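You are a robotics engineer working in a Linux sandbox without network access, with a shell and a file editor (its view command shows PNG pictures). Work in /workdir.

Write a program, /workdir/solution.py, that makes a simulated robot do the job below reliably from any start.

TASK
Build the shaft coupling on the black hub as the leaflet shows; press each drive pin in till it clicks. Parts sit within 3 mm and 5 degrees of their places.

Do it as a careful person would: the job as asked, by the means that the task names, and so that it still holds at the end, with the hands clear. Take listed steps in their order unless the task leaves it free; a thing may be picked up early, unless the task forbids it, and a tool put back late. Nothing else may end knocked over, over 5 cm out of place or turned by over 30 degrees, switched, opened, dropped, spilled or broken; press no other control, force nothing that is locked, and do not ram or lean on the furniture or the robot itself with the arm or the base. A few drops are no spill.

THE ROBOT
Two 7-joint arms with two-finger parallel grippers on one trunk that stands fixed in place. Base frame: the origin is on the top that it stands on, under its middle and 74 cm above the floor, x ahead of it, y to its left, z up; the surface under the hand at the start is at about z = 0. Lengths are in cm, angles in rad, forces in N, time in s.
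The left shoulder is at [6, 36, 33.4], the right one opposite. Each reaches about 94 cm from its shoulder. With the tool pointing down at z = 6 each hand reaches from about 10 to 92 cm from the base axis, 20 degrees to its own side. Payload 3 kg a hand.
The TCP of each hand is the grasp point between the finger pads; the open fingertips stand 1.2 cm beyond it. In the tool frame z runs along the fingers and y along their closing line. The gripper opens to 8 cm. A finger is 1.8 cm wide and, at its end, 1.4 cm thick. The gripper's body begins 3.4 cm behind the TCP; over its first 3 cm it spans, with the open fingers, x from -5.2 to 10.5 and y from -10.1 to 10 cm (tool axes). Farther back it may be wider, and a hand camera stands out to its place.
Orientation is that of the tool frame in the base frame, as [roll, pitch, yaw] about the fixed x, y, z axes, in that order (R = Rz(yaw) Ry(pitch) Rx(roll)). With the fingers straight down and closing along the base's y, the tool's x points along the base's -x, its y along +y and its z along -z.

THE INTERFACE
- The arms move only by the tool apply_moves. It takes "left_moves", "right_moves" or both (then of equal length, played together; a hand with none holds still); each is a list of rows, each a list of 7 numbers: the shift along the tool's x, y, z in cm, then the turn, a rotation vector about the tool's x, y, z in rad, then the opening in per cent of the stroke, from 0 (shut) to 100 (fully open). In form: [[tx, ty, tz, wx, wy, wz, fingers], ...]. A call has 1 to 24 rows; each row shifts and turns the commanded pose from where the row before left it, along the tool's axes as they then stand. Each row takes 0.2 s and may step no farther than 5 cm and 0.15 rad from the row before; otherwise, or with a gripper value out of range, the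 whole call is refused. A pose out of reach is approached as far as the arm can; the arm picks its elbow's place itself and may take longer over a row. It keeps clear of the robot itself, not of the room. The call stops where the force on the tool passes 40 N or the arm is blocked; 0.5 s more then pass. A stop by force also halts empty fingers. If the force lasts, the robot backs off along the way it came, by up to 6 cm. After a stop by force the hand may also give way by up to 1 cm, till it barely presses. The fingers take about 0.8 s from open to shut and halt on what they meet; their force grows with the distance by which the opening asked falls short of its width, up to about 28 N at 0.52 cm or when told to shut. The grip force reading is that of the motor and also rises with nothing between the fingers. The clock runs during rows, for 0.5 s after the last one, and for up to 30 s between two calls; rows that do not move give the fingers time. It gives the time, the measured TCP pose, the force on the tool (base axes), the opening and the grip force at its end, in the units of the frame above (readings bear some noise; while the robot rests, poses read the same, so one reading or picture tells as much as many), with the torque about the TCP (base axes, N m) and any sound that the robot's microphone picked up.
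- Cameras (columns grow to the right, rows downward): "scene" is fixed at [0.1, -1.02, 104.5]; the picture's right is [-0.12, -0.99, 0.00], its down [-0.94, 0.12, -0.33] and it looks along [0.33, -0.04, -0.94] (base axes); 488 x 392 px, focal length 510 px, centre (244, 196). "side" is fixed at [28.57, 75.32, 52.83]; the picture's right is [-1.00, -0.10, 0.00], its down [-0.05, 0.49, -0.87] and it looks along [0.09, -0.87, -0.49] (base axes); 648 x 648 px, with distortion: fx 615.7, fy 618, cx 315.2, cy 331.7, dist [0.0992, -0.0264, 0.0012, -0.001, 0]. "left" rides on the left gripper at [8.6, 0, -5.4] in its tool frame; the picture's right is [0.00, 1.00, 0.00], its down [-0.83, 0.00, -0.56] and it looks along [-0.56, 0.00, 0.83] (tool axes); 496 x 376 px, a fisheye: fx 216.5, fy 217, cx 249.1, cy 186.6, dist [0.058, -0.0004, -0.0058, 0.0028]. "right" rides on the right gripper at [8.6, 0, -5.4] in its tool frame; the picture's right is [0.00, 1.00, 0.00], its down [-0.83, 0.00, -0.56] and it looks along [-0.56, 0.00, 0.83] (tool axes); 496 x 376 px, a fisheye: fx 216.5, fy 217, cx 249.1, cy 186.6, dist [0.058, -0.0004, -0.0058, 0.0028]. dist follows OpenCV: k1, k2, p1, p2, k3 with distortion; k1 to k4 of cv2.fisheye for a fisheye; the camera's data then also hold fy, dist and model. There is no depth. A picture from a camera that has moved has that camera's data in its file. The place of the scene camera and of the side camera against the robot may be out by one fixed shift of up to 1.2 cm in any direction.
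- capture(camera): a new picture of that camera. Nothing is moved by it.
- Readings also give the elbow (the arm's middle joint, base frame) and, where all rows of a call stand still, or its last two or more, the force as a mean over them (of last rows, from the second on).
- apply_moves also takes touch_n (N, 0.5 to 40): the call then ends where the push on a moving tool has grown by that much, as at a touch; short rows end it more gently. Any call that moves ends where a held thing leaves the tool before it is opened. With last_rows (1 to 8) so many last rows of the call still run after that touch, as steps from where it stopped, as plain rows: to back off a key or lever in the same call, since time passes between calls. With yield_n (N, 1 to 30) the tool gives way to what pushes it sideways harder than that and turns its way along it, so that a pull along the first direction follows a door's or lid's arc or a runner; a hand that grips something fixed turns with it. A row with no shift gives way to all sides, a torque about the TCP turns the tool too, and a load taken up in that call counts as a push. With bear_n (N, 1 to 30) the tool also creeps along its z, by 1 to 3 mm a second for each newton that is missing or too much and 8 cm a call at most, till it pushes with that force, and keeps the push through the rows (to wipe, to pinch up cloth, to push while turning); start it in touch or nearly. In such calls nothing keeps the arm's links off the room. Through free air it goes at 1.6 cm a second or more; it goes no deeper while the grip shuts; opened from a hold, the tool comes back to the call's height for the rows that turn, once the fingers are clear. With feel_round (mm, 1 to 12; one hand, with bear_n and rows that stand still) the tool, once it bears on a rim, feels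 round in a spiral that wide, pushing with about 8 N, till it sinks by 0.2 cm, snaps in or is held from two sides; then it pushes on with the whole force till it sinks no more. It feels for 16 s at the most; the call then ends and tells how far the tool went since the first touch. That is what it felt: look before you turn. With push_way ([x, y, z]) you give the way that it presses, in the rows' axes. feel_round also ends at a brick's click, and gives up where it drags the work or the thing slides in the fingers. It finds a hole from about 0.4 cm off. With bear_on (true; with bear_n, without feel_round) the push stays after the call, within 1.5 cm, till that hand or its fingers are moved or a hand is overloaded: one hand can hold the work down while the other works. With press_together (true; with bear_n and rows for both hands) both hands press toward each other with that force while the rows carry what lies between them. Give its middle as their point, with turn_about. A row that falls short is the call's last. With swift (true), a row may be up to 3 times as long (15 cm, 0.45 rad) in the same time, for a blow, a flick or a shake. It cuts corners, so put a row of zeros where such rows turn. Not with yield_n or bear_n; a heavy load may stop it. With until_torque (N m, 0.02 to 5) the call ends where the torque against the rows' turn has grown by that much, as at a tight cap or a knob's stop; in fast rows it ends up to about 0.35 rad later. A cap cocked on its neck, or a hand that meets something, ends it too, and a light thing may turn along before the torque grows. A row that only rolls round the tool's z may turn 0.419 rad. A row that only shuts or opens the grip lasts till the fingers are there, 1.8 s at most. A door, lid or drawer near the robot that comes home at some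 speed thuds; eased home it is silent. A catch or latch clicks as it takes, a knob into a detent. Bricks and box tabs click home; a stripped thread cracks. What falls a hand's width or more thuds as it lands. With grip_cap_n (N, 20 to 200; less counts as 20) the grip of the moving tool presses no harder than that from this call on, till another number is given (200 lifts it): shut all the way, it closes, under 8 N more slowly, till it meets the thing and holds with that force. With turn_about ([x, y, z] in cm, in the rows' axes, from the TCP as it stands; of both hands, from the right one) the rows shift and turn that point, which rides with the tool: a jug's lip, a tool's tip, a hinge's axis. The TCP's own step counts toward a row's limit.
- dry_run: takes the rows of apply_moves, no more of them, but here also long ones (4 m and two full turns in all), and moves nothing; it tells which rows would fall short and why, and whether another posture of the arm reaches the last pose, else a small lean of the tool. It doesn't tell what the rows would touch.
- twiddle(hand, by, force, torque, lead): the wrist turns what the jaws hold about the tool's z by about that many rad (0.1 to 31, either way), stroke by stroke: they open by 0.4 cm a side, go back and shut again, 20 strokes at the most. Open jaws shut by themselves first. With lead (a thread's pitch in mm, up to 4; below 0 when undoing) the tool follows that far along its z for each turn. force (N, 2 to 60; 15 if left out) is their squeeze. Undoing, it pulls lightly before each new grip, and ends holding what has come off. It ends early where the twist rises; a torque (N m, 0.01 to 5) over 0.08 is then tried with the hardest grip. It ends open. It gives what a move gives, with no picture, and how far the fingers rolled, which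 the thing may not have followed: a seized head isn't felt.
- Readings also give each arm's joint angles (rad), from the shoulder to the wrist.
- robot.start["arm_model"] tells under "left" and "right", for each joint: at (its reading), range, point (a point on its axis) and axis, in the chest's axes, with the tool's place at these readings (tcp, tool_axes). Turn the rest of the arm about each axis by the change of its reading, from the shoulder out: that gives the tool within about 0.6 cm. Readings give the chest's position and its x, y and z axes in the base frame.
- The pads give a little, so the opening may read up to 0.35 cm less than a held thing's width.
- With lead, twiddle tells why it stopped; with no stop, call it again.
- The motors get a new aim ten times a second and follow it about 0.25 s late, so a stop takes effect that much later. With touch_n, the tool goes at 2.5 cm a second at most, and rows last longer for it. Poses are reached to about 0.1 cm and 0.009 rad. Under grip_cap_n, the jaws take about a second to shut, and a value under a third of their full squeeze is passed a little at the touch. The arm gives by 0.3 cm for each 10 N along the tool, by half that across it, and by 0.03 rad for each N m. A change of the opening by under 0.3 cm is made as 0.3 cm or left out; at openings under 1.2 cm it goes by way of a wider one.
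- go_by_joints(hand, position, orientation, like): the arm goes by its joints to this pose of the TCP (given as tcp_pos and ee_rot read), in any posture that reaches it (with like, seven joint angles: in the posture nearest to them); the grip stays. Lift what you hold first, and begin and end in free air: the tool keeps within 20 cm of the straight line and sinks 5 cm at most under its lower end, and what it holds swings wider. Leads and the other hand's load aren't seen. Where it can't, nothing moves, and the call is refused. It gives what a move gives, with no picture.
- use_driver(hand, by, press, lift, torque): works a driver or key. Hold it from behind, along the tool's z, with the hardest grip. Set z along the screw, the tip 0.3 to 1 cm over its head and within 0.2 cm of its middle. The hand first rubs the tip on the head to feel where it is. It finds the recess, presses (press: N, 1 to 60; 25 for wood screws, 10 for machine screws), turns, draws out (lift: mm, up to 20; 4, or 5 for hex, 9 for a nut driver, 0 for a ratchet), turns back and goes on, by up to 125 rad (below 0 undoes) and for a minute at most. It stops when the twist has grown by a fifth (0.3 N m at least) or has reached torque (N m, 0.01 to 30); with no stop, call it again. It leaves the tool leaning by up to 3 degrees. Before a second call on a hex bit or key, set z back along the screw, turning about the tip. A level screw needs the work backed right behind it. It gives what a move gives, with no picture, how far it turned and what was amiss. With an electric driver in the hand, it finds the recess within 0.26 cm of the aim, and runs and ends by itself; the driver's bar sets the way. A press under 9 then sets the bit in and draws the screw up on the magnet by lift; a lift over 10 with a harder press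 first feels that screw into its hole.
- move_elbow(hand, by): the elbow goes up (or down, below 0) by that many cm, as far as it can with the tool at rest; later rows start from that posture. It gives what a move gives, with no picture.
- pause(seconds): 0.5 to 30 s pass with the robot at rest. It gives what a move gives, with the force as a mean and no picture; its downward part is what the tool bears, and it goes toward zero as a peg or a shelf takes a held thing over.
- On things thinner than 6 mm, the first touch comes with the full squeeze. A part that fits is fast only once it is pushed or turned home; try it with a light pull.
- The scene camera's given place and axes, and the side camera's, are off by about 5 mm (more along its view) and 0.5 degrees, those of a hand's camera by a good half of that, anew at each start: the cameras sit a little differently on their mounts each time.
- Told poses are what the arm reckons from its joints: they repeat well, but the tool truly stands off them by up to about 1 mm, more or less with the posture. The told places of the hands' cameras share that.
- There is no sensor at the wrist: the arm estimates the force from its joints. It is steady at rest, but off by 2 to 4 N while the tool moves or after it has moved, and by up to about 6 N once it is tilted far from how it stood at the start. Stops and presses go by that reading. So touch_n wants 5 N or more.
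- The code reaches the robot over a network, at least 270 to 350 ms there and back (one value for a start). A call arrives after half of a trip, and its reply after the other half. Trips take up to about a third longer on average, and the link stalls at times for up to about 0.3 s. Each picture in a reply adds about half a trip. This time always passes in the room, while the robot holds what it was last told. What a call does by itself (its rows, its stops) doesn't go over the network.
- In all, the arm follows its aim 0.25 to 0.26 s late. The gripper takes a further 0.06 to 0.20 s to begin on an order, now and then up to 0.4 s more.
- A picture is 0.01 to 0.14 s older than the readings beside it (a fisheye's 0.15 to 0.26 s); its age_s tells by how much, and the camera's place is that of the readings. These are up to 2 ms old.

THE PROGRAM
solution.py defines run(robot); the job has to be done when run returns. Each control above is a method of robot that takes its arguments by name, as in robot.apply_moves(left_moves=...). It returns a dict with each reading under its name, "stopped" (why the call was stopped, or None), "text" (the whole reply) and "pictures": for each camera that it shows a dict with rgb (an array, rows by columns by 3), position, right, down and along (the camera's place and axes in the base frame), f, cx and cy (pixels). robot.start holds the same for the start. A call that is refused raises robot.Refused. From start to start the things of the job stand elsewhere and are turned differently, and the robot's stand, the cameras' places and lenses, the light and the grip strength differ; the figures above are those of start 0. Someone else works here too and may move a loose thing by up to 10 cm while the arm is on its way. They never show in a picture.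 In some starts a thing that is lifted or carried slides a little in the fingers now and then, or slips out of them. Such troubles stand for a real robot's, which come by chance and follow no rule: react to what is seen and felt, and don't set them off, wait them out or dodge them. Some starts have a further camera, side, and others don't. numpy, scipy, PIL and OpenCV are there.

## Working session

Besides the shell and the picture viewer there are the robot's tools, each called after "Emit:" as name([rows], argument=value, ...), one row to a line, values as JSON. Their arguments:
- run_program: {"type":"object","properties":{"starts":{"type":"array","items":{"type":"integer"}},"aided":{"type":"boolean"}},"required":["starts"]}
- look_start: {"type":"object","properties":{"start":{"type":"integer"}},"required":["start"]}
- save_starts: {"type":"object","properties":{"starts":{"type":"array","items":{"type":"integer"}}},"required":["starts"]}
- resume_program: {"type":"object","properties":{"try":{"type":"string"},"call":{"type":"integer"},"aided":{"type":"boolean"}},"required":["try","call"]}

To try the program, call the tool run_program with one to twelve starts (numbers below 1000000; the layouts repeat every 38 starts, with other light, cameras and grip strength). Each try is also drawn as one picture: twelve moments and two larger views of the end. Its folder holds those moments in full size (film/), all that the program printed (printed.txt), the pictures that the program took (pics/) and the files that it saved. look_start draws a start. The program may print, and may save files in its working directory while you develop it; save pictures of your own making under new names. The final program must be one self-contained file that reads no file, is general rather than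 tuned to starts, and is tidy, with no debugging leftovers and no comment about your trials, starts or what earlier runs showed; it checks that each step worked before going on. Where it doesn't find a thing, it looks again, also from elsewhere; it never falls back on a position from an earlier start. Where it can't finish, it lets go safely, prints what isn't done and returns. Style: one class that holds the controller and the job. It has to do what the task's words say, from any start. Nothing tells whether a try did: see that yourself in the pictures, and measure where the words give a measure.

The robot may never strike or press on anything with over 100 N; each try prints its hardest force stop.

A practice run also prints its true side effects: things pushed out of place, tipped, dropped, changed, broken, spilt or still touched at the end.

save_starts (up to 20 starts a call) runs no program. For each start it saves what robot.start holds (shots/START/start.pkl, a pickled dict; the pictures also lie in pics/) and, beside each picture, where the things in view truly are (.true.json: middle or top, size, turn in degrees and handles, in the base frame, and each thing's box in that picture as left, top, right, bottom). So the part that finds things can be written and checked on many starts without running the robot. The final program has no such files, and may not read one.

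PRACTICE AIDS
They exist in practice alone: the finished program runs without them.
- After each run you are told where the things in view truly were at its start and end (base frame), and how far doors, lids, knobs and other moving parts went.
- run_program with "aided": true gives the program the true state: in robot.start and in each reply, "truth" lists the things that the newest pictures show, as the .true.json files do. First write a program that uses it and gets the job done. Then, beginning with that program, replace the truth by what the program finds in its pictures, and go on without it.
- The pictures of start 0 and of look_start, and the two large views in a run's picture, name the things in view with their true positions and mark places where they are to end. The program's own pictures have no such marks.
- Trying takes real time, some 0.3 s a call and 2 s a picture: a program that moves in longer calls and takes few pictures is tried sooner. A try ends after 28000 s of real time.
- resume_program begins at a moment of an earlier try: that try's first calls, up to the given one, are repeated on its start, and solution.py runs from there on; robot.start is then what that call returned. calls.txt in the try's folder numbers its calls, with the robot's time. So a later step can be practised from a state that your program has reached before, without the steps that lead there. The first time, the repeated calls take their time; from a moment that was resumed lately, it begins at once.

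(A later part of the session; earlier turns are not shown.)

Emit:
run_program(starts=[174,175,176,177,178,179,180,181,182,183,184,185], aided=false)

```text
start 174: the program ran to its end; ended at 1367 s after 641 calls; force stops 0; side effects: none; picture: runs/040_start174/film.png
truly, at the start (base frame, cm): driving hub middle [21.7, 6.7, 2.7], turned 173.0 degrees; brass collar middle [53.6, 41.7, 0.4], turned 117.0 degrees; rubber buffer middle [53.5, 14.8, 1.0], turned -118.0 degrees; brass collar middle [46.9, 12.4, 0.4], turned -25.0 degrees; rubber buffer middle [40.2, 15.7, 1.0], turned -43.0 degrees; brass collar middle [19.0, 23.7, 0.4], turned 34.0 degrees; rubber buffer middle [20.7, -15.4, 1.0], turned 124.0 degrees; brass collar middle [24.4, 36.2, 0.4], turned 112.0 degrees; rubber buffer middle [33.3, -18.6, 1.0], turned -93.0 degrees; brass collar middle [17.9, 30.2, 0.4], turned 122.0 degrees; rubber buffer middle [16.0, -25.0, 1.0], turned 98.0 degrees; brass collar middle [39.7, 22.1, 0.4], turned 41.0 degrees; rubber buffer middle [14.6, -9.3, 1.0], turned -24.0 degrees; nylon spacer middle [33.0, 19.8, 0.5], turned 27.0 degrees; driven hub middle [42.1, -0.5, 2.3], turned -109.0 degrees; drive pin middle [25.0, 45.7, 0.7], turned -26.0 degrees
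truly, at the end (base frame, cm): driving hub middle [21.7, 6.7, 2.7], turned 173.0 degrees; brass collar middle [18.9, 2.9, 4.2], turned 17.0 degrees; rubber buffer middle [17.0, 7.2, 5.6], turned 89.0 degrees; brass collar middle [24.5, 10.4, 4.2], turned 29.0 degrees; rubber buffer middle [24.5, 10.4, 5.6], turned -172.0 degrees; brass collar middle [19.8, 11.0, 4.2], turned 28.0 degrees; rubber buffer middle [18.8, 2.8, 5.6], turned 23.0 degrees; brass collar middle [23.5, 2.4, 4.2], turned 60.0 degrees; rubber buffer middle [19.9, 11.0, 5.6], turned 98.0 degrees; brass collar middle [17.0, 7.2, 4.2], turned 55.0 degrees; rubber buffer middle [23.6, 2.4, 5.6], turned -175.0 degrees; brass collar middle [26.4, 6.1, 4.2], turned 98.0 degrees; rubber buffer middle [26.3, 6.1, 5.6], turned -142.0 degrees; nylon spacer middle [21.7, 6.7, 4.3], turned -129.0 degrees; driven hub middle [21.7, 6.7, 7.0], turned 113.0 degrees; drive pin middle [23.5, 2.4, 4.6], turned -2.0 degrees
Trouble: the collar slipped out of the right hand
The coupling is built.

start 175: the program ran to its end; ended at 1450 s after 711 calls; force stops 1, the hardest at 40 N; side effects: none; picture: runs/040_start175/film.png
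truly, at the start (base frame, cm): driving hub middle [29.3, 11.3, 2.7], turned 92.0 degrees; brass collar middle [35.2, 43.6, 0.4], turned 141.0 degrees; rubber buffer middle [44.5, 16.1, 1.0], turned 96.0 degrees; brass collar middle [8.3, 9.5, 0.4], turned 157.0 degrees; rubber buffer middle [11.4, -3.8, 1.0], turned -33.0 degrees; brass collar middle [10.2, 2.0, 0.4], turned 8.0 degrees; rubber buffer middle [15.8, -16.0, 1.0], turned -26.0 degrees; brass collar middle [41.3, -1.2, 0.4], turned -5.0 degrees; rubber buffer middle [30.1, -28.6, 1.0], turned 117.0 degrees; brass collar middle [17.0, 26.1, 0.4], turned -162.0 degrees; rubber buffer middle [48.1, -2.7, 1.0], turned 167.0 degrees; brass collar middle [21.2, 35.1, 0.4], turned -30.0 degrees; rubber buffer middle [16.6, 10.0, 1.0], turned 62.0 degrees; nylon spacer middle [43.8, 7.5, 0.5], turned 143.0 degrees; driven hub middle [32.3, -13.5, 2.3], turned 8.0 degrees; drive pin middle [20.5, 39.7, 0.7], turned 162.0 degrees
truly, at the end (base frame, cm): driving hub middle [29.2, 11.3, 2.7], turned 90.0 degrees; brass collar middle [29.1, 6.6, 4.2], turned 67.0 degrees; rubber buffer middle [33.3, 13.6, 5.6], turned -164.0 degrees; brass collar middle [33.3, 13.6, 4.2], turned -82.0 degrees; rubber buffer middle [25.1, 13.7, 5.6], turned 74.0 degrees; brass collar middle [25.1, 13.6, 4.2], turned 43.0 degrees; rubber buffer middle [25.1, 8.9, 5.6], turned 95.0 degrees; brass collar middle [33.2, 8.9, 4.2], turned 130.0 degrees; rubber buffer middle [29.1, 6.6, 5.6], turned 131.0 degrees; brass collar middle [29.2, 16.0, 4.2], turned 136.0 degrees; rubber buffer middle [29.2, 16.0, 5.6], turned -75.0 degrees; brass collar middle [25.1, 9.0, 4.2], turned 15.0 degrees; rubber buffer middle [33.2, 8.9, 5.6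], turned 31.0 degrees; nylon spacer middle [29.1, 11.3, 4.3], turned -52.0 degrees; driven hub middle [29.2, 11.2, 7.0], turned -151.0 degrees; drive pin middle [29.1, 6.6, 4.6], turned -74.0 degrees
Trouble: the right arm does not get to [12.  5. 10.]
The coupling is built.

start 176: the program ran to its end; ended at 1583 s after 719 calls; force stops 2, the hardest at 41 N; side effects: none; picture: runs/040_start176/film.png
truly, at the start (base frame, cm): driving hub middle [32.1, 11.4, 2.7], turned -90.0 degrees; brass collar middle [41.0, 22.3, 0.4], turned 4.0 degrees; rubber buffer middle [18.7, -0.1, 1.0], turned 4.0 degrees; brass collar middle [43.7, 32.7, 0.4], turned -168.0 degrees; rubber buffer middle [51.9, -11.6, 1.0], turned -171.0 degrees; brass collar middle [15.1, 16.6, 0.4], turned -32.0 degrees; rubber buffer middle [13.5, -18.6, 1.0], turned -88.0 degrees; brass collar middle [49.9, 38.9, 0.4], turned 55.0 degrees; rubber buffer middle [28.4, -10.6, 1.0], turned -180.0 degrees; brass collar middle [28.9, 52.1, 0.4], turned 49.0 degrees; rubber buffer middle [39.6, -7.2, 1.0], turned 65.0 degrees; brass collar middle [63.3, 40.5, 0.4], turned 69.0 degrees; rubber buffer middle [26.9, 0.6, 1.0], turned -53.0 degrees; nylon spacer middle [46.4, 22.4, 0.5], turned -82.0 degrees; driven hub middle [48.1, 6.7, 2.3], turned -86.0 degrees; drive pin middle [26.4, 41.6, 0.7], turned 16.0 degrees
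truly, at the end (base frame, cm): driving hub middle [32.1, 11.4, 2.7], turned -91.0 degrees; brass collar middle [36.2, 8.9, 4.2], turned 93.0 degrees; rubber buffer middle [36.2, 13.7, 5.6], turned 15.0 degrees; brass collar middle [36.2, 13.7, 4.2], turned -154.0 degrees; rubber buffer middle [28.0, 9.1, 5.6], turned 79.0 degrees; brass collar middle [28.1, 13.8, 4.2], turned -78.0 degrees; rubber buffer middle [32.1, 6.7, 5.6], turned -42.0 degrees; brass collar middle [32.2, 16.1, 4.2], turned 114.0 degrees; rubber buffer middle [28.1, 13.8, 5.6], turned 21.0 degrees; brass collar middle [28.0, 9.0, 4.2], turned -177.0 degrees; rubber buffer middle [32.2, 16.1, 5.6], turned 124.0 degrees; brass collar middle [32.1, 6.6, 4.2], turned -50.0 degrees; rubber buffer middle [36.2, 8.9, 5.6], turned -130.0 degrees; nylon spacer middle [32.1, 11.3, 4.3], turned 156.0 degrees; driven hub middle [32.1, 11.4, 7.0], turned 89.0 degrees; drive pin middle [28.1, 13.8, 4.6], turned 125.0 degrees
Trouble: the left hand has not got hold of the pin
The coupling is built.

start 177: the program ran to its end; ended at 1322 s after 630 calls; force stops 0; side effects: none; picture: runs/040_start177/film.png
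truly, at the start (base frame, cm): driving hub middle [24.6, -10.6, 2.7], turned -61.0 degrees; brass collar middle [30.6, 3.3, 0.4], turned 173.0 degrees; rubber buffer middle [33.6, -24.1, 1.0], turned 151.0 degrees; brass collar middle [59.9, 20.6, 0.4], turned -163.0 degrees; rubber buffer middle [18.5, -26.1, 1.0], turned 42.0 degrees; brass collar middle [25.9, 18.1, 0.4], turned 66.0 degrees; rubber buffer middle [41.5, -27.6, 1.0], turned -144.0 degrees; brass collar middle [41.6, 4.9, 0.4], turned 138.0 degrees; rubber buffer middle [37.6, -2.2, 1.0], turned -11.0 degrees; brass collar middle [19.9, 6.2, 0.4], turned 68.0 degrees; rubber buffer middle [49.6, -27.4, 1.0], turned 34.0 degrees; brass collar middle [22.5, 25.3, 0.4], turned 94.0 degrees; rubber buffer middle [29.4, -30.6, 1.0], turned 100.0 degrees; nylon spacer middle [50.2, -3.3, 0.5], turned 159.0 degrees; driven hub middle [30.3, -40.9, 2.3], turned 1.0 degrees; drive pin middle [52.0, -10.2, 0.7], turned 60.0 degrees
truly, at the end (base frame, cm): driving hub middle [24.6, -10.6, 2.7], turned -61.0 degrees; brass collar middle [29.3, -10.7, 4.2], turned -69.0 degrees; rubber buffer middle [27.0, -6.5, 5.6], turned -106.0 degrees; brass collar middle [19.9, -10.5, 4.2], turned 61.0 degrees; rubber buffer middle [26.8, -14.6, 5.6], turned 43.0 degrees; brass collar middle [22.2, -14.6, 4.2], turned 164.0 degrees; rubber buffer middle [19.9, -10.5, 5.6], turned -167.0 degrees; brass collar middle [22.4, -6.5, 4.2], turned 90.0 degrees; rubber buffer middle [29.3, -10.7, 5.6], turned 164.0 degrees; brass collar middle [27.0, -6.6, 4.2], turned -113.0 degrees; rubber buffer middle [22.2, -14.6, 5.6], turned -76.0 degrees; brass collar middle [26.8, -14.7, 4.2], turned 173.0 degrees; rubber buffer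 middle [22.3, -6.5, 5.6], turned -16.0 degrees; nylon spacer middle [24.6, -10.5, 4.3], turned -173.0 degrees; driven hub middle [24.5, -10.6, 7.0], turned 179.0 degrees; drive pin middle [26.8, -14.7, 4.6], turned -88.0 degrees
Trouble: the collar slipped out of the right hand
The coupling is built.

start 178: the program ran to its end; ended at 1294 s after 585 calls; force stops 1, the hardest at 40 N; side effects: none; picture: runs/040_start178/film.png
truly, at the start (base frame, cm): driving hub middle [35.5, -10.3, 2.7], turned 2.0 degrees; brass collar middle [20.1, 12.8, 0.4], turned 136.0 degrees; rubber buffer middle [21.1, -20.2, 1.0], turned -143.0 degrees; brass collar middle [15.2, 14.2, 0.4], turned 35.0 degrees; rubber buffer middle [39.0, 0.1, 1.0], turned 45.0 degrees; brass collar middle [47.8, 5.8, 0.4], turned -180.0 degrees; rubber buffer middle [19.2, -8.4, 1.0], turned 26.0 degrees; brass collar middle [48.9, -2.8, 0.4], turned -174.0 degrees; rubber buffer middle [40.8, 7.2, 1.0], turned -70.0 degrees; brass collar middle [45.9, 9.8, 0.4], turned 90.0 degrees; rubber buffer middle [19.9, 0.3, 1.0], turned -17.0 degrees; brass collar middle [46.8, -19.1, 0.4], turned -165.0 degrees; rubber buffer middle [18.3, -26.2, 1.0], turned -109.0 degrees; nylon spacer middle [38.1, -22.6, 0.5], turned 121.0 degrees; driven hub middle [44.4, -36.4, 2.3], turned -171.0 degrees; drive pin middle [36.0, 30.9, 0.7], turned 25.0 degrees
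truly, at the end (base frame, cm): driving hub middle [35.4, -10.2, 2.7], turned -3.0 degrees; brass collar middle [32.8, -14.2, 4.2], turned 12.0 degrees; rubber buffer middle [33.3, -6.0, 5.6], turned 16.0 degrees; brass collar middle [37.5, -14.4, 4.2], turned 152.0 degrees; rubber buffer middle [40.1, -10.5, 5.6], turned 177.0 degrees; brass collar middle [33.3, -6.0, 4.2], turned 146.0 degrees; rubber buffer middle [38.0, -6.2, 5.6], turned 102.0 degrees; brass collar middle [38.0, -6.3, 4.2], turned -103.0 degrees; rubber buffer middle [30.7, -9.9, 5.6], turned 154.0 degrees; brass collar middle [30.8, -10.0, 4.2], turned -168.0 degrees; rubber buffer middle [32.8, -14.1, 5.6], turned 80.0 degrees; brass collar middle [40.1, -10.5, 4.2], turned 57.0 degrees; rubber buffer middle [37.5, -14.4, 5.6], turned 146.0 degrees; nylon spacer middle [35.5, -10.2, 4.3], turned -167.0 degrees; driven hub middle [35.4, -10.2, 7.0], turned -123.0 degrees; drive pin middle [33.3, -6.0, 4.6], turned 133.0 degrees
The coupling is built.

start 179: the program ran to its end; ended at 1392 s after 644 calls; force stops 0; side effects: none; picture: runs/040_start179/film.png
truly, at the start (base frame, cm): driving hub middle [26.2, 6.6, 2.7], turned -93.0 degrees; brass collar middle [49.3, 31.6, 0.4], turned -109.0 degrees; rubber buffer middle [26.4, -7.2, 1.0], turned -20.0 degrees; brass collar middle [43.3, 32.8, 0.4], turned -104.0 degrees; rubber buffer middle [11.0, -13.3, 1.0], turned -142.0 degrees; brass collar middle [21.9, 19.8, 0.4], turned 0.0 degrees; rubber buffer middle [21.9, -17.2, 1.0], turned -55.0 degrees; brass collar middle [46.7, -0.4, 0.4], turned 162.0 degrees; rubber buffer middle [32.3, -8.7, 1.0], turned 29.0 degrees; brass collar middle [40.1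, 22.4, 0.4], turned -117.0 degrees; rubber buffer middle [48.1, -9.2, 1.0], turned -165.0 degrees; brass collar middle [48.0, 26.1, 0.4], turned 40.0 degrees; rubber buffer middle [25.2, -28.5, 1.0], turned 102.0 degrees; nylon spacer middle [39.7, -3.6, 0.5], turned 55.0 degrees; driven hub middle [40.9, -19.7, 2.3], turned 95.0 degrees; drive pin middle [22.8, 23.6, 0.7], turned -173.0 degrees
truly, at the end (base frame, cm): driving hub middle [26.2, 6.4, 2.7], turned -94.0 degrees; brass collar middle [30.1, 3.8, 4.2], turned -76.0 degrees; rubber buffer middle [30.4, 8.5, 5.6], turned -110.0 degrees; brass collar middle [25.8, 1.7, 4.2], turned -32.0 degrees; rubber buffer middle [21.9, 4.4, 5.6], turned -10.0 degrees; brass collar middle [30.4, 8.5, 4.2], turned -125.0 degrees; rubber buffer middle [22.3, 9.1, 5.6], turned -26.0 degrees; brass collar middle [22.3, 9.1, 4.2], turned -68.0 degrees; rubber buffer middle [26.5, 11.1, 5.6], turned -20.0 degrees; brass collar middle [26.5, 11.1, 4.2], turned 118.0 degrees; rubber buffer middle [25.8, 1.7, 5.6], turned -47.0 degrees; brass collar middle [21.9, 4.4, 4.2], turned -129.0 degrees; rubber buffer middle [30.1, 3.8, 5.6], turned -138.0 degrees; nylon spacer middle [26.2, 6.4, 4.3], turned -83.0 degrees; driven hub middle [26.2, 6.5, 7.0], turned 86.0 degrees; drive pin middle [22.3, 9.1, 4.6], turned 117.0 degrees
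The coupling is built.

start 180: the program ran to its end; ended at 2123 s after 954 calls; force stops 1, the hardest at 42 N; side effects: none; picture: runs/040_start180/film.png
truly, at the start (base frame, cm): driving hub middle [18.7, 5.4, 2.7], turned -63.0 degrees; brass collar middle [6.4, 18.4, 0.4], turned -154.0 degrees; rubber buffer middle [17.7, -9.0, 1.0], turned -169.0 degrees; brass collar middle [40.2, 8.0, 0.4], turned 62.0 degrees; rubber buffer middle [10.5, -13.1, 1.0], turned 58.0 degrees; brass collar middle [44.5, 35.2, 0.4], turned 107.0 degrees; rubber buffer middle [17.4, -23.6, 1.0], turned 6.0 degrees; brass collar middle [44.9, 29.5, 0.4], turned 18.0 degrees; rubber buffer middle [18.7, -30.8, 1.0], turned -117.0 degrees; brass collar middle [16.7, 34.3, 0.4], turned 68.0 degrees; rubber buffer middle [17.3, -18.0, 1.0], turned -63.0 degrees; brass collar middle [40.5, 0.5, 0.4], turned -179.0 degrees; rubber buffer middle [12.1, -22.4, 1.0], turned 16.0 degrees; nylon spacer middle [33.1, 9.8, 0.5], turned 112.0 degrees; driven hub middle [34.8, -22.7, 2.3], turned -97.0 degrees; drive pin middle [34.3, 29.3, 0.7], turned 73.0 degrees
truly, at the end (base frame, cm): driving hub middle [21.8, 5.2, 2.7], turned -67.0 degrees; brass collar middle [19.0, 1.4, 4.2], turned 160.0 degrees; rubber buffer middle [26.4, 4.7, 5.6], turned -111.0 degrees; brass collar middle [26.5, 4.6, 4.2], turned 71.0 degrees; rubber buffer middle [24.6, 9.0, 5.6], turned -171.0 degrees; brass collar middle [17.1, 5.8, 4.2], turned 39.0 degrees; rubber buffer middle [19.9, 9.5, 5.6], turned 173.0 degrees; brass collar middle [20.0, 9.5, 4.2], turned 41.0 degrees; rubber buffer middle [19.0, 1.4, 5.6], turned -62.0 degrees; brass collar middle [23.6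, 0.9, 4.2], turned 6.0 degrees; rubber buffer middle [23.6, 0.9, 5.6], turned 88.0 degrees; brass collar middle [24.6, 9.0, 4.2], turned -126.0 degrees; rubber buffer middle [17.1, 5.7, 5.6], turned 159.0 degrees; nylon spacer middle [21.8, 5.2, 4.3], turned -90.0 degrees; driven hub middle [21.7, 5.2, 7.0], turned 173.0 degrees; drive pin middle [17.1, 5.7, 4.6], turned 177.0 degrees
Trouble: the pin slipped out of the left hand
Trouble: the pin slipped out of the right hand
Trouble: the left hand has not got hold of the buffer
Trouble: the left arm does not get to [ 8. -9. 11.]
Trouble: the left arm does not get to [ 9. -8. 11.]
Trouble: the left hand has not got hold of the buffer
Trouble: the buffer slipped out of the left hand
Trouble: the left hand has not got hold of the buffer
Trouble: the right hand has not got hold of the buffer
The coupling is built.

start 181: the program ran to its end; ended at 1357 s after 652 calls; force stops 0; side effects: none; picture: runs/040_start181/film.png
truly, at the start (base frame, cm): driving hub middle [31.8, 2.9, 2.7], turned -87.0 degrees; brass collar middle [52.5, 24.6, 0.4], turned -123.0 degrees; rubber buffer middle [28.4, -20.4, 1.0], turned -159.0 degrees; brass collar middle [21.2, -3.3, 0.4], turned 59.0 degrees; rubber buffer middle [29.7, -33.4, 1.0], turned -84.0 degrees; brass collar middle [42.2, 3.6, 0.4], turned -65.0 degrees; rubber buffer middle [15.4, -7.3, 1.0], turned 121.0 degrees; brass collar middle [23.4, 15.6, 0.4], turned -70.0 degrees; rubber buffer middle [25.6, -13.2, 1.0], turned 21.0 degrees; brass collar middle [51.4, -2.4, 0.4], turned 89.0 degrees; rubber buffer middle [14.8, -23.2, 1.0], turned -77.0 degrees; brass collar middle [42.1, -7.0, 0.4], turned 36.0 degrees; rubber buffer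 middle [13.7, -12.8, 1.0], turned 59.0 degrees; nylon spacer middle [50.3, 13.1, 0.5], turned 171.0 degrees; driven hub middle [45.9, -19.6, 2.3], turned -72.0 degrees; drive pin middle [37.6, 41.0, 0.7], turned 88.0 degrees
truly, at the end (base frame, cm): driving hub middle [31.8, 2.8, 2.7], turned -87.0 degrees; brass collar middle [32.0, -1.9, 4.2], turned 142.0 degrees; rubber buffer middle [31.5, 7.5, 5.6], turned -13.0 degrees; brass collar middle [35.7, 5.4, 4.2], turned 92.0 degrees; rubber buffer middle [27.8, 0.3, 5.6], turned 168.0 degrees; brass collar middle [35.9, 0.7, 4.2], turned 38.0 degrees; rubber buffer middle [35.7, 5.4, 5.6], turned -27.0 degrees; brass collar middle [27.8, 0.3, 4.2], turned 26.0 degrees; rubber buffer middle [35.9, 0.7, 5.6], turned 133.0 degrees; brass collar middle [27.6, 5.0, 4.2], turned -119.0 degrees; rubber buffer middle [32.0, -1.9, 5.6], turned -120.0 degrees; brass collar middle [31.5, 7.5, 4.2], turned 9.0 degrees; rubber buffer middle [27.6, 5.0, 5.6], turned -120.0 degrees; nylon spacer middle [31.8, 2.8, 4.3], turned 160.0 degrees; driven hub middle [31.8, 2.8, 7.0], turned 34.0 degrees; drive pin middle [31.6, 7.5, 4.6], turned 103.0 degrees
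Trouble: the pin slipped out of the left hand
Trouble: the collar slipped out of the right hand
Trouble: the collar slipped out of the right hand
Trouble: the collar slipped out of the left hand
The coupling is built.

start 182: the program ran to its end; ended at 1409 s after 657 calls; force stops 1, the hardest at 40 N; side effects: none; picture: runs/040_start182/film.png
truly, at the start (base frame, cm): driving hub middle [34.7, 0.7, 2.7], turned -95.0 degrees; brass collar middle [52.8, 18.1, 0.4], turned -23.0 degrees; rubber buffer middle [14.3, -6.5, 1.0], turned -14.0 degrees; brass collar middle [19.3, 27.1, 0.4], turned -126.0 degrees; rubber buffer middle [28.8, -17.3, 1.0], turned -43.0 degrees; brass collar middle [19.5, 9.5, 0.4], turned 101.0 degrees; rubber buffer middle [21.1, -2.8, 1.0], turned 176.0 degrees; brass collar middle [26.4, 36.9, 0.4], turned -76.0 degrees; rubber buffer middle [49.7, 5.9, 1.0], turned 130.0 degrees; brass collar middle [50.7, -2.5, 0.4], turned -9.0 degrees; rubber buffer middle [51.1, -7.4, 1.0], turned -31.0 degrees; brass collar middle [27.3, 11.5, 0.4], turned 111.0 degrees; rubber buffer middle [19.3, -23.9, 1.0], turned 18.0 degrees; nylon spacer middle [45.9, 19.2, 0.5], turned 53.0 degrees; driven hub middle [42.2, -31.3, 2.3], turned -89.0 degrees; drive pin middle [44.7, 27.5, 0.7], turned 56.0 degrees
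truly, at the end (base frame, cm): driving hub middle [34.6, 0.8, 2.7], turned -94.0 degrees; brass collar middle [30.4, -1.2, 4.2], turned -173.0 degrees; rubber buffer middle [34.1, -3.9, 5.6], turned 132.0 degrees; brass collar middle [34.2, -3.9, 4.2], turned -67.0 degrees; rubber buffer middle [30.3, -1.2, 5.6], turned 41.0 degrees; brass collar middle [30.7, 3.5, 4.2], turned 37.0 degrees; rubber buffer middle [38.8, 2.8, 5.6], turned -169.0 degrees; brass collar middle [38.4, -1.8, 4.2], turned -95.0 degrees; rubber buffer middle [34.9, 5.5, 5.6], turned -79.0 degrees; brass collar middle [34.9, 5.5, 4.2], turned 103.0 degrees; rubber buffer middle [30.7, 3.5, 5.6], turned 150.0 degrees; brass collar middle [38.8, 2.9, 4.2], turned 166.0 degrees; rubber buffer middle [38.4, -1.8, 5.6], turned 55.0 degrees; nylon spacer middle [34.6, 0.8, 4.3], turned -175.0 degrees; driven hub middle [34.5, 0.8, 7.0], turned 26.0 degrees; drive pin middle [30.7, 3.5, 4.6], turned 163.0 degrees
The coupling is built.

start 183: the program ran to its end; ended at 1353 s after 665 calls; force stops 1, the hardest at 40 N; side effects: none; picture: runs/040_start183/film.png
truly, at the start (base frame, cm): driving hub middle [28.4, -3.2, 2.7], turned -97.0 degrees; brass collar middle [23.3, 11.0, 0.4], turned 95.0 degrees; rubber buffer middle [39.7, -8.5, 1.0], turned 55.0 degrees; brass collar middle [48.2, -4.1, 0.4], turned -33.0 degrees; rubber buffer middle [45.7, -17.2, 1.0], turned -149.0 degrees; brass collar middle [51.8, 24.7, 0.4], turned -45.0 degrees; rubber buffer middle [40.4, -20.4, 1.0], turned 41.0 degrees; brass collar middle [44.5, 26.1, 0.4], turned 132.0 degrees; rubber buffer middle [28.9, -19.0, 1.0], turned 52.0 degrees; brass collar middle [16.1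, 18.6, 0.4], turned -34.0 degrees; rubber buffer middle [13.8, -21.2, 1.0], turned -64.0 degrees; brass collar middle [10.0, -0.4, 0.4], turned 64.0 degrees; rubber buffer middle [36.0, -14.6, 1.0], turned -90.0 degrees; nylon spacer middle [14.7, -7.6, 0.5], turned 164.0 degrees; driven hub middle [42.9, -38.4, 2.3], turned 50.0 degrees; drive pin middle [26.6, 8.1, 0.7], turned 23.0 degrees
truly, at the end (base frame, cm): driving hub middle [28.4, -3.2, 2.7], turned -96.0 degrees; brass collar middle [32.7, -1.3, 4.2], turned -122.0 degrees; rubber buffer middle [32.7, -1.3, 5.6], turned -42.0 degrees; brass collar middle [28.9, 1.5, 4.2], turned 50.0 degrees; rubber buffer middle [27.9, -7.9, 5.6], turned 146.0 degrees; brass collar middle [24.1, -5.1, 4.2], turned 47.0 degrees; rubber buffer middle [24.1, -5.1, 5.6], turned 100.0 degrees; brass collar middle [24.7, -0.4, 4.2], turned -144.0 degrees; rubber buffer middle [24.6, -0.5, 5.6], turned -88.0 degrees; brass collar middle [32.2, -6.0, 4.2], turned -10.0 degrees; rubber buffer middle [32.2, -6.0, 5.6], turned 36.0 degrees; brass collar middle [27.9, -7.9, 4.2], turned 43.0 degrees; rubber buffer middle [28.9, 1.5, 5.6], turned -142.0 degrees; nylon spacer middle [28.4, -3.2, 4.3], turned -112.0 degrees; driven hub middle [28.4, -3.2, 7.0], turned 144.0 degrees; drive pin middle [32.7, -1.4, 4.6], turned 170.0 degrees
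Trouble: the pin slipped out of the right hand
Trouble: the collar slipped out of the right hand
The coupling is built.

start 184: the program ran to its end; ended at 1231 s after 592 calls; force stops 0; side effects: none; picture: runs/040_start184/film.png
truly, at the start (base frame, cm): driving hub middle [32.8, 0.1, 2.7], turned -90.0 degrees; brass collar middle [21.5, 29.0, 0.4], turned -81.0 degrees; rubber buffer middle [21.2, 11.4, 1.0], turned -109.0 degrees; brass collar middle [29.4, 22.5, 0.4], turned 178.0 degrees; rubber buffer middle [25.0, -14.3, 1.0], turned -101.0 degrees; brass collar middle [25.0, 18.7, 0.4], turned -95.0 degrees; rubber buffer middle [30.3, -27.7, 1.0], turned -116.0 degrees; brass collar middle [63.7, 32.7, 0.4], turned 134.0 degrees; rubber buffer middle [22.1, -23.7, 1.0], turned -139.0 degrees; brass collar middle [52.5, 30.0, 0.4], turned 70.0 degrees; rubber buffer middle [35.9, 12.0, 1.0], turned 54.0 degrees; brass collar middle [48.3, -1.3, 0.4], turned -163.0 degrees; rubber buffer middle [17.8, 1.6, 1.0], turned 104.0 degrees; nylon spacer middle [50.4, -30.3, 0.5], turned -62.0 degrees; driven hub middle [48.3, -12.2, 2.3], turned -87.0 degrees; drive pin middle [52.0, 21.5, 0.7], turned 173.0 degrees
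truly, at the end (base frame, cm): driving hub middle [32.8, 0.0, 2.7], turned -90.0 degrees; brass collar middle [36.9, -2.3, 4.2], turned 114.0 degrees; rubber buffer middle [28.7, 2.4, 5.6], turned -35.0 degrees; brass collar middle [28.8, 2.3, 4.2], turned 147.0 degrees; rubber buffer middle [28.7, -2.3, 5.6], turned 125.0 degrees; brass collar middle [32.8, 4.7, 4.2], turned 174.0 degrees; rubber buffer middle [32.8, -4.7, 5.6], turned 64.0 degrees; rubber buffer middle [36.8, -2.3, 5.6], turned 90.0 degrees; brass collar middle [28.7, -2.3, 4.2], turned -96.0 degrees; rubber buffer middle [36.9, 2.4, 5.6], turned 165.0 degrees; brass collar middle [36.8, 2.4, 4.2], turned 107.0 degrees; rubber buffer middle [32.8, 4.7, 5.6], turned 14.0 degrees; nylon spacer middle [32.8, 0.0, 4.3], turned -46.0 degrees; driven hub middle [32.8, 0.1, 7.0], turned 30.0 degrees; drive pin middle [32.8, 4.7, 4.6], turned 91.0 degrees; drive pin middle [28.7, -2.3, 4.6], turned -149.0 degrees
Trouble: the pin slipped out of the left hand
Trouble: the collar slipped out of the right hand
The coupling is built.

start 185: the program ran to its end; ended at 1396 s after 653 calls; force stops 1, the hardest at 40 N; side effects: none; picture: runs/040_start185/film.png
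truly, at the start (base frame, cm): driving hub middle [32.9, -0.4, 2.7], turned -179.0 degrees; brass collar middle [45.4, 27.0, 0.4], turned -11.0 degrees; rubber buffer middle [27.8, -31.1, 1.0], turned 69.0 degrees; brass collar middle [36.6, 40.4, 0.4], turned 70.0 degrees; rubber buffer middle [35.2, 10.1, 1.0], turned 33.0 degrees; brass collar middle [51.6, 14.3, 0.4], turned -86.0 degrees; rubber buffer middle [47.5, -3.3, 1.0], turned 56.0 degrees; brass collar middle [47.0, 17.6, 0.4], turned -26.0 degrees; rubber buffer middle [41.2, 17.6, 1.0], turned 50.0 degrees; brass collar middle [28.9, 37.5, 0.4], turned 25.0 degrees; rubber buffer middle [27.5, -13.6, 1.0], turned -49.0 degrees; brass collar middle [43.7, -8.7, 0.4], turned -65.0 degrees; rubber buffer middle [19.1, -25.2, 1.0], turned 42.0 degrees; nylon spacer middle [17.7, 17.0, 0.5], turned 137.0 degrees; driven hub middle [44.3, -21.6, 2.3], turned -81.0 degrees; drive pin middle [51.9, 30.0, 0.7], turned 113.0 degrees
truly, at the end (base frame, cm): driving hub middle [32.7, -0.9, 2.7], turned -178.0 degrees; brass collar middle [27.9, -1.1, 4.2], turned 157.0 degrees; rubber buffer middle [30.5, -5.0, 5.6], turned -126.0 degrees; brass collar middle [35.2, -4.9, 4.2], turned 117.0 degrees; rubber buffer middle [37.4, -0.7, 5.6], turned 169.0 degrees; brass collar middle [30.1, 3.0, 4.2], turned 19.0 degrees; rubber buffer middle [30.1, 3.1, 5.6], turned 28.0 degrees; brass collar middle [34.9, 3.2, 4.2], turned -130.0 degrees; rubber buffer middle [27.9, -1.2, 5.6], turned 98.0 degrees; brass collar middle [30.5, -5.1, 4.2], turned 75.0 degrees; rubber buffer middle [34.9, 3.2, 5.6], turned -62.0 degrees; brass collar middle [37.4, -0.7, 4.2], turned 147.0 degrees; rubber buffer middle [35.2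, -4.8, 5.6], turned -15.0 degrees; nylon spacer middle [32.6, -0.9, 4.3], turned 123.0 degrees; driven hub middle [32.7, -0.9, 7.0], turned -58.0 degrees; drive pin middle [30.5, -5.1, 4.6], turned -138.0 degrees
Trouble: the pin does not go home
The coupling is built.
```

```bash
cd /workdir; cmp solution.py solution_f4.py && cmp solution.py runs/040_start174/solution.py && echo same; cat ends.py; python3 ends.py 040; ls runs/040_start174 runs/040_start174/film
```

```text
same
import cv2,glob,sys,numpy as np
ims=[]
for d in sorted(glob.glob(f'runs/{sys.argv[1]}_start*')):
    im=cv2.imread(sorted(glob.glob(d+'/film/*.png'))[-1]); h,w=im.shape[:2]
    r=(im[...,2].astype(int)>1.6*im[...,1])&(im[...,2]>90); k=cv2.blur(r.astype(np.float32),(w//12,w//12))
    g=cv2.blur((im.min(2)>170).astype(np.float32),(w//16,w//16)); gr=cv2.blur(((im[...,1]>im[...,0]*1.08)&(im[...,1]>im[...,2]*1.08)).astype(np.float32),(w//4,w//4))
    y,x=np.unravel_index((k*(g+.05)*(gr>.45)).argmax(),k.shape); s=w//14
    c=cv2.copyMakeBorder(im,s,s,s,s,0)[y:y+2*s,x:x+2*s]
    t=np.hstack([cv2.resize(im,(int(220*w/h),220),interpolation=cv2.INTER_AREA)[:,:274],cv2.resize(c,(220,220),interpolation=cv2.INTER_CUBIC)])
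    t=cv2.resize(t,(494,220)); cv2.putText(t,d.split('start')[1],(2,16),0,.6,(0,255,255),2); ims.append(t)
while len(ims)%3: ims.append(0*ims[0])
cv2.imwrite('v/a.png',np.vstack([np.hstack(ims[i:i+3]) for i in range(0,len(ims),3)]))
runs/040_start174:
calls.txt
film
film.png
pics
printed.txt
solution.py

runs/040_start174/film:
00_0s.png
01_37s.png
02_113s.png
03_163s.png
04_234s.png
05_335s.png
06_468s.png
07_645s.png
08_882s.png
09_1034s.png
10_1216s.png
11_1367s.png
```

View /workdir/v/a.png

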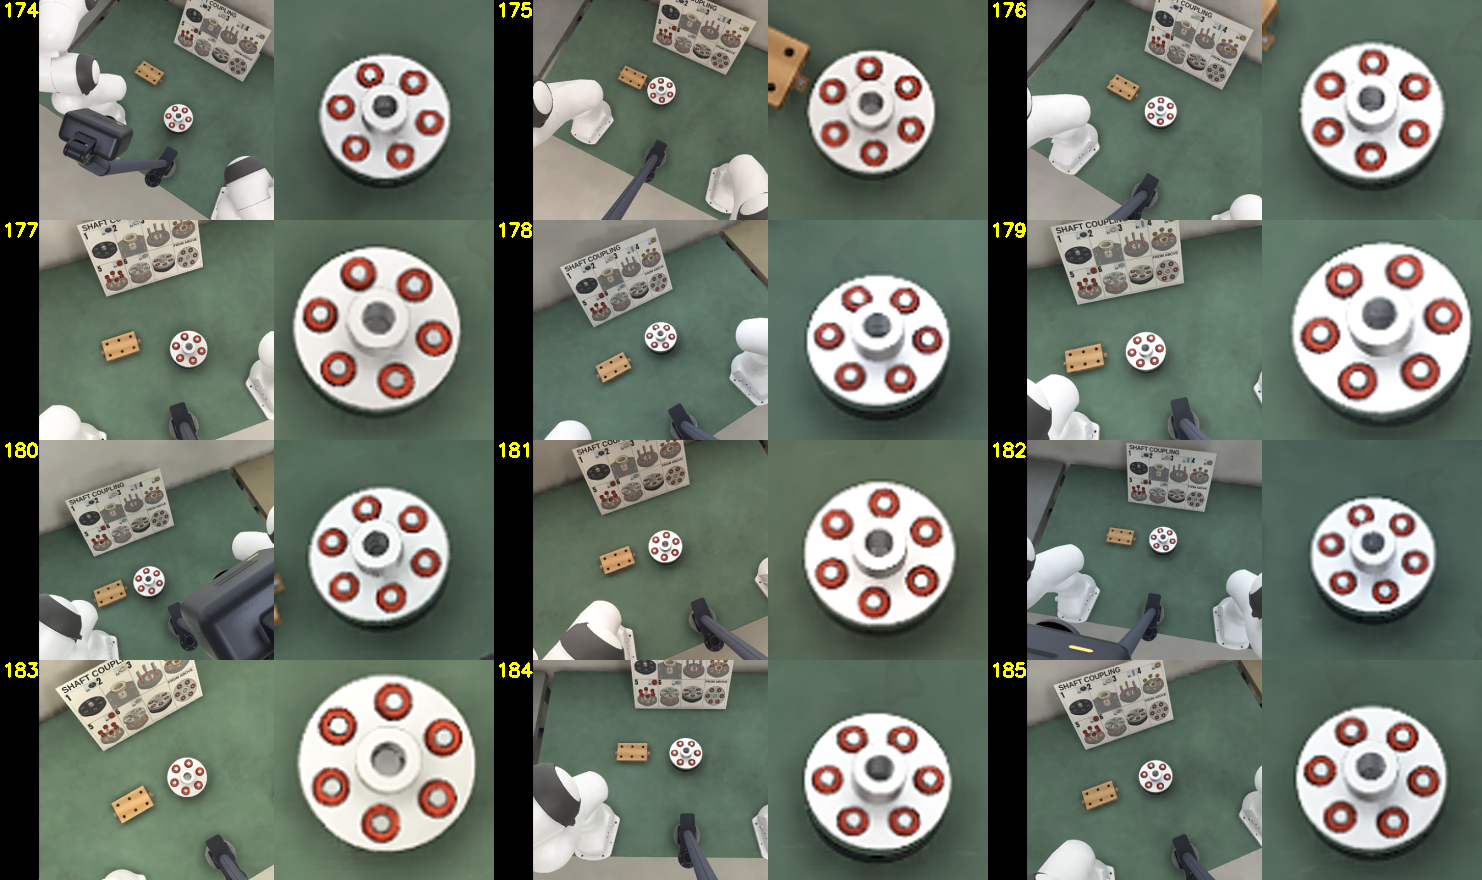

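```bash
cd /workdir && cmp solution.py solution_f4.py && echo same && python -c "import ast;ast.parse(open('solution.py').read());print('ok')" && wc -l solution.py && grep -nE "open\(|np\.load|imread|pickle|truth|imwrite" solution.py | head
```

```text
same
ok
1715 solution.py
```

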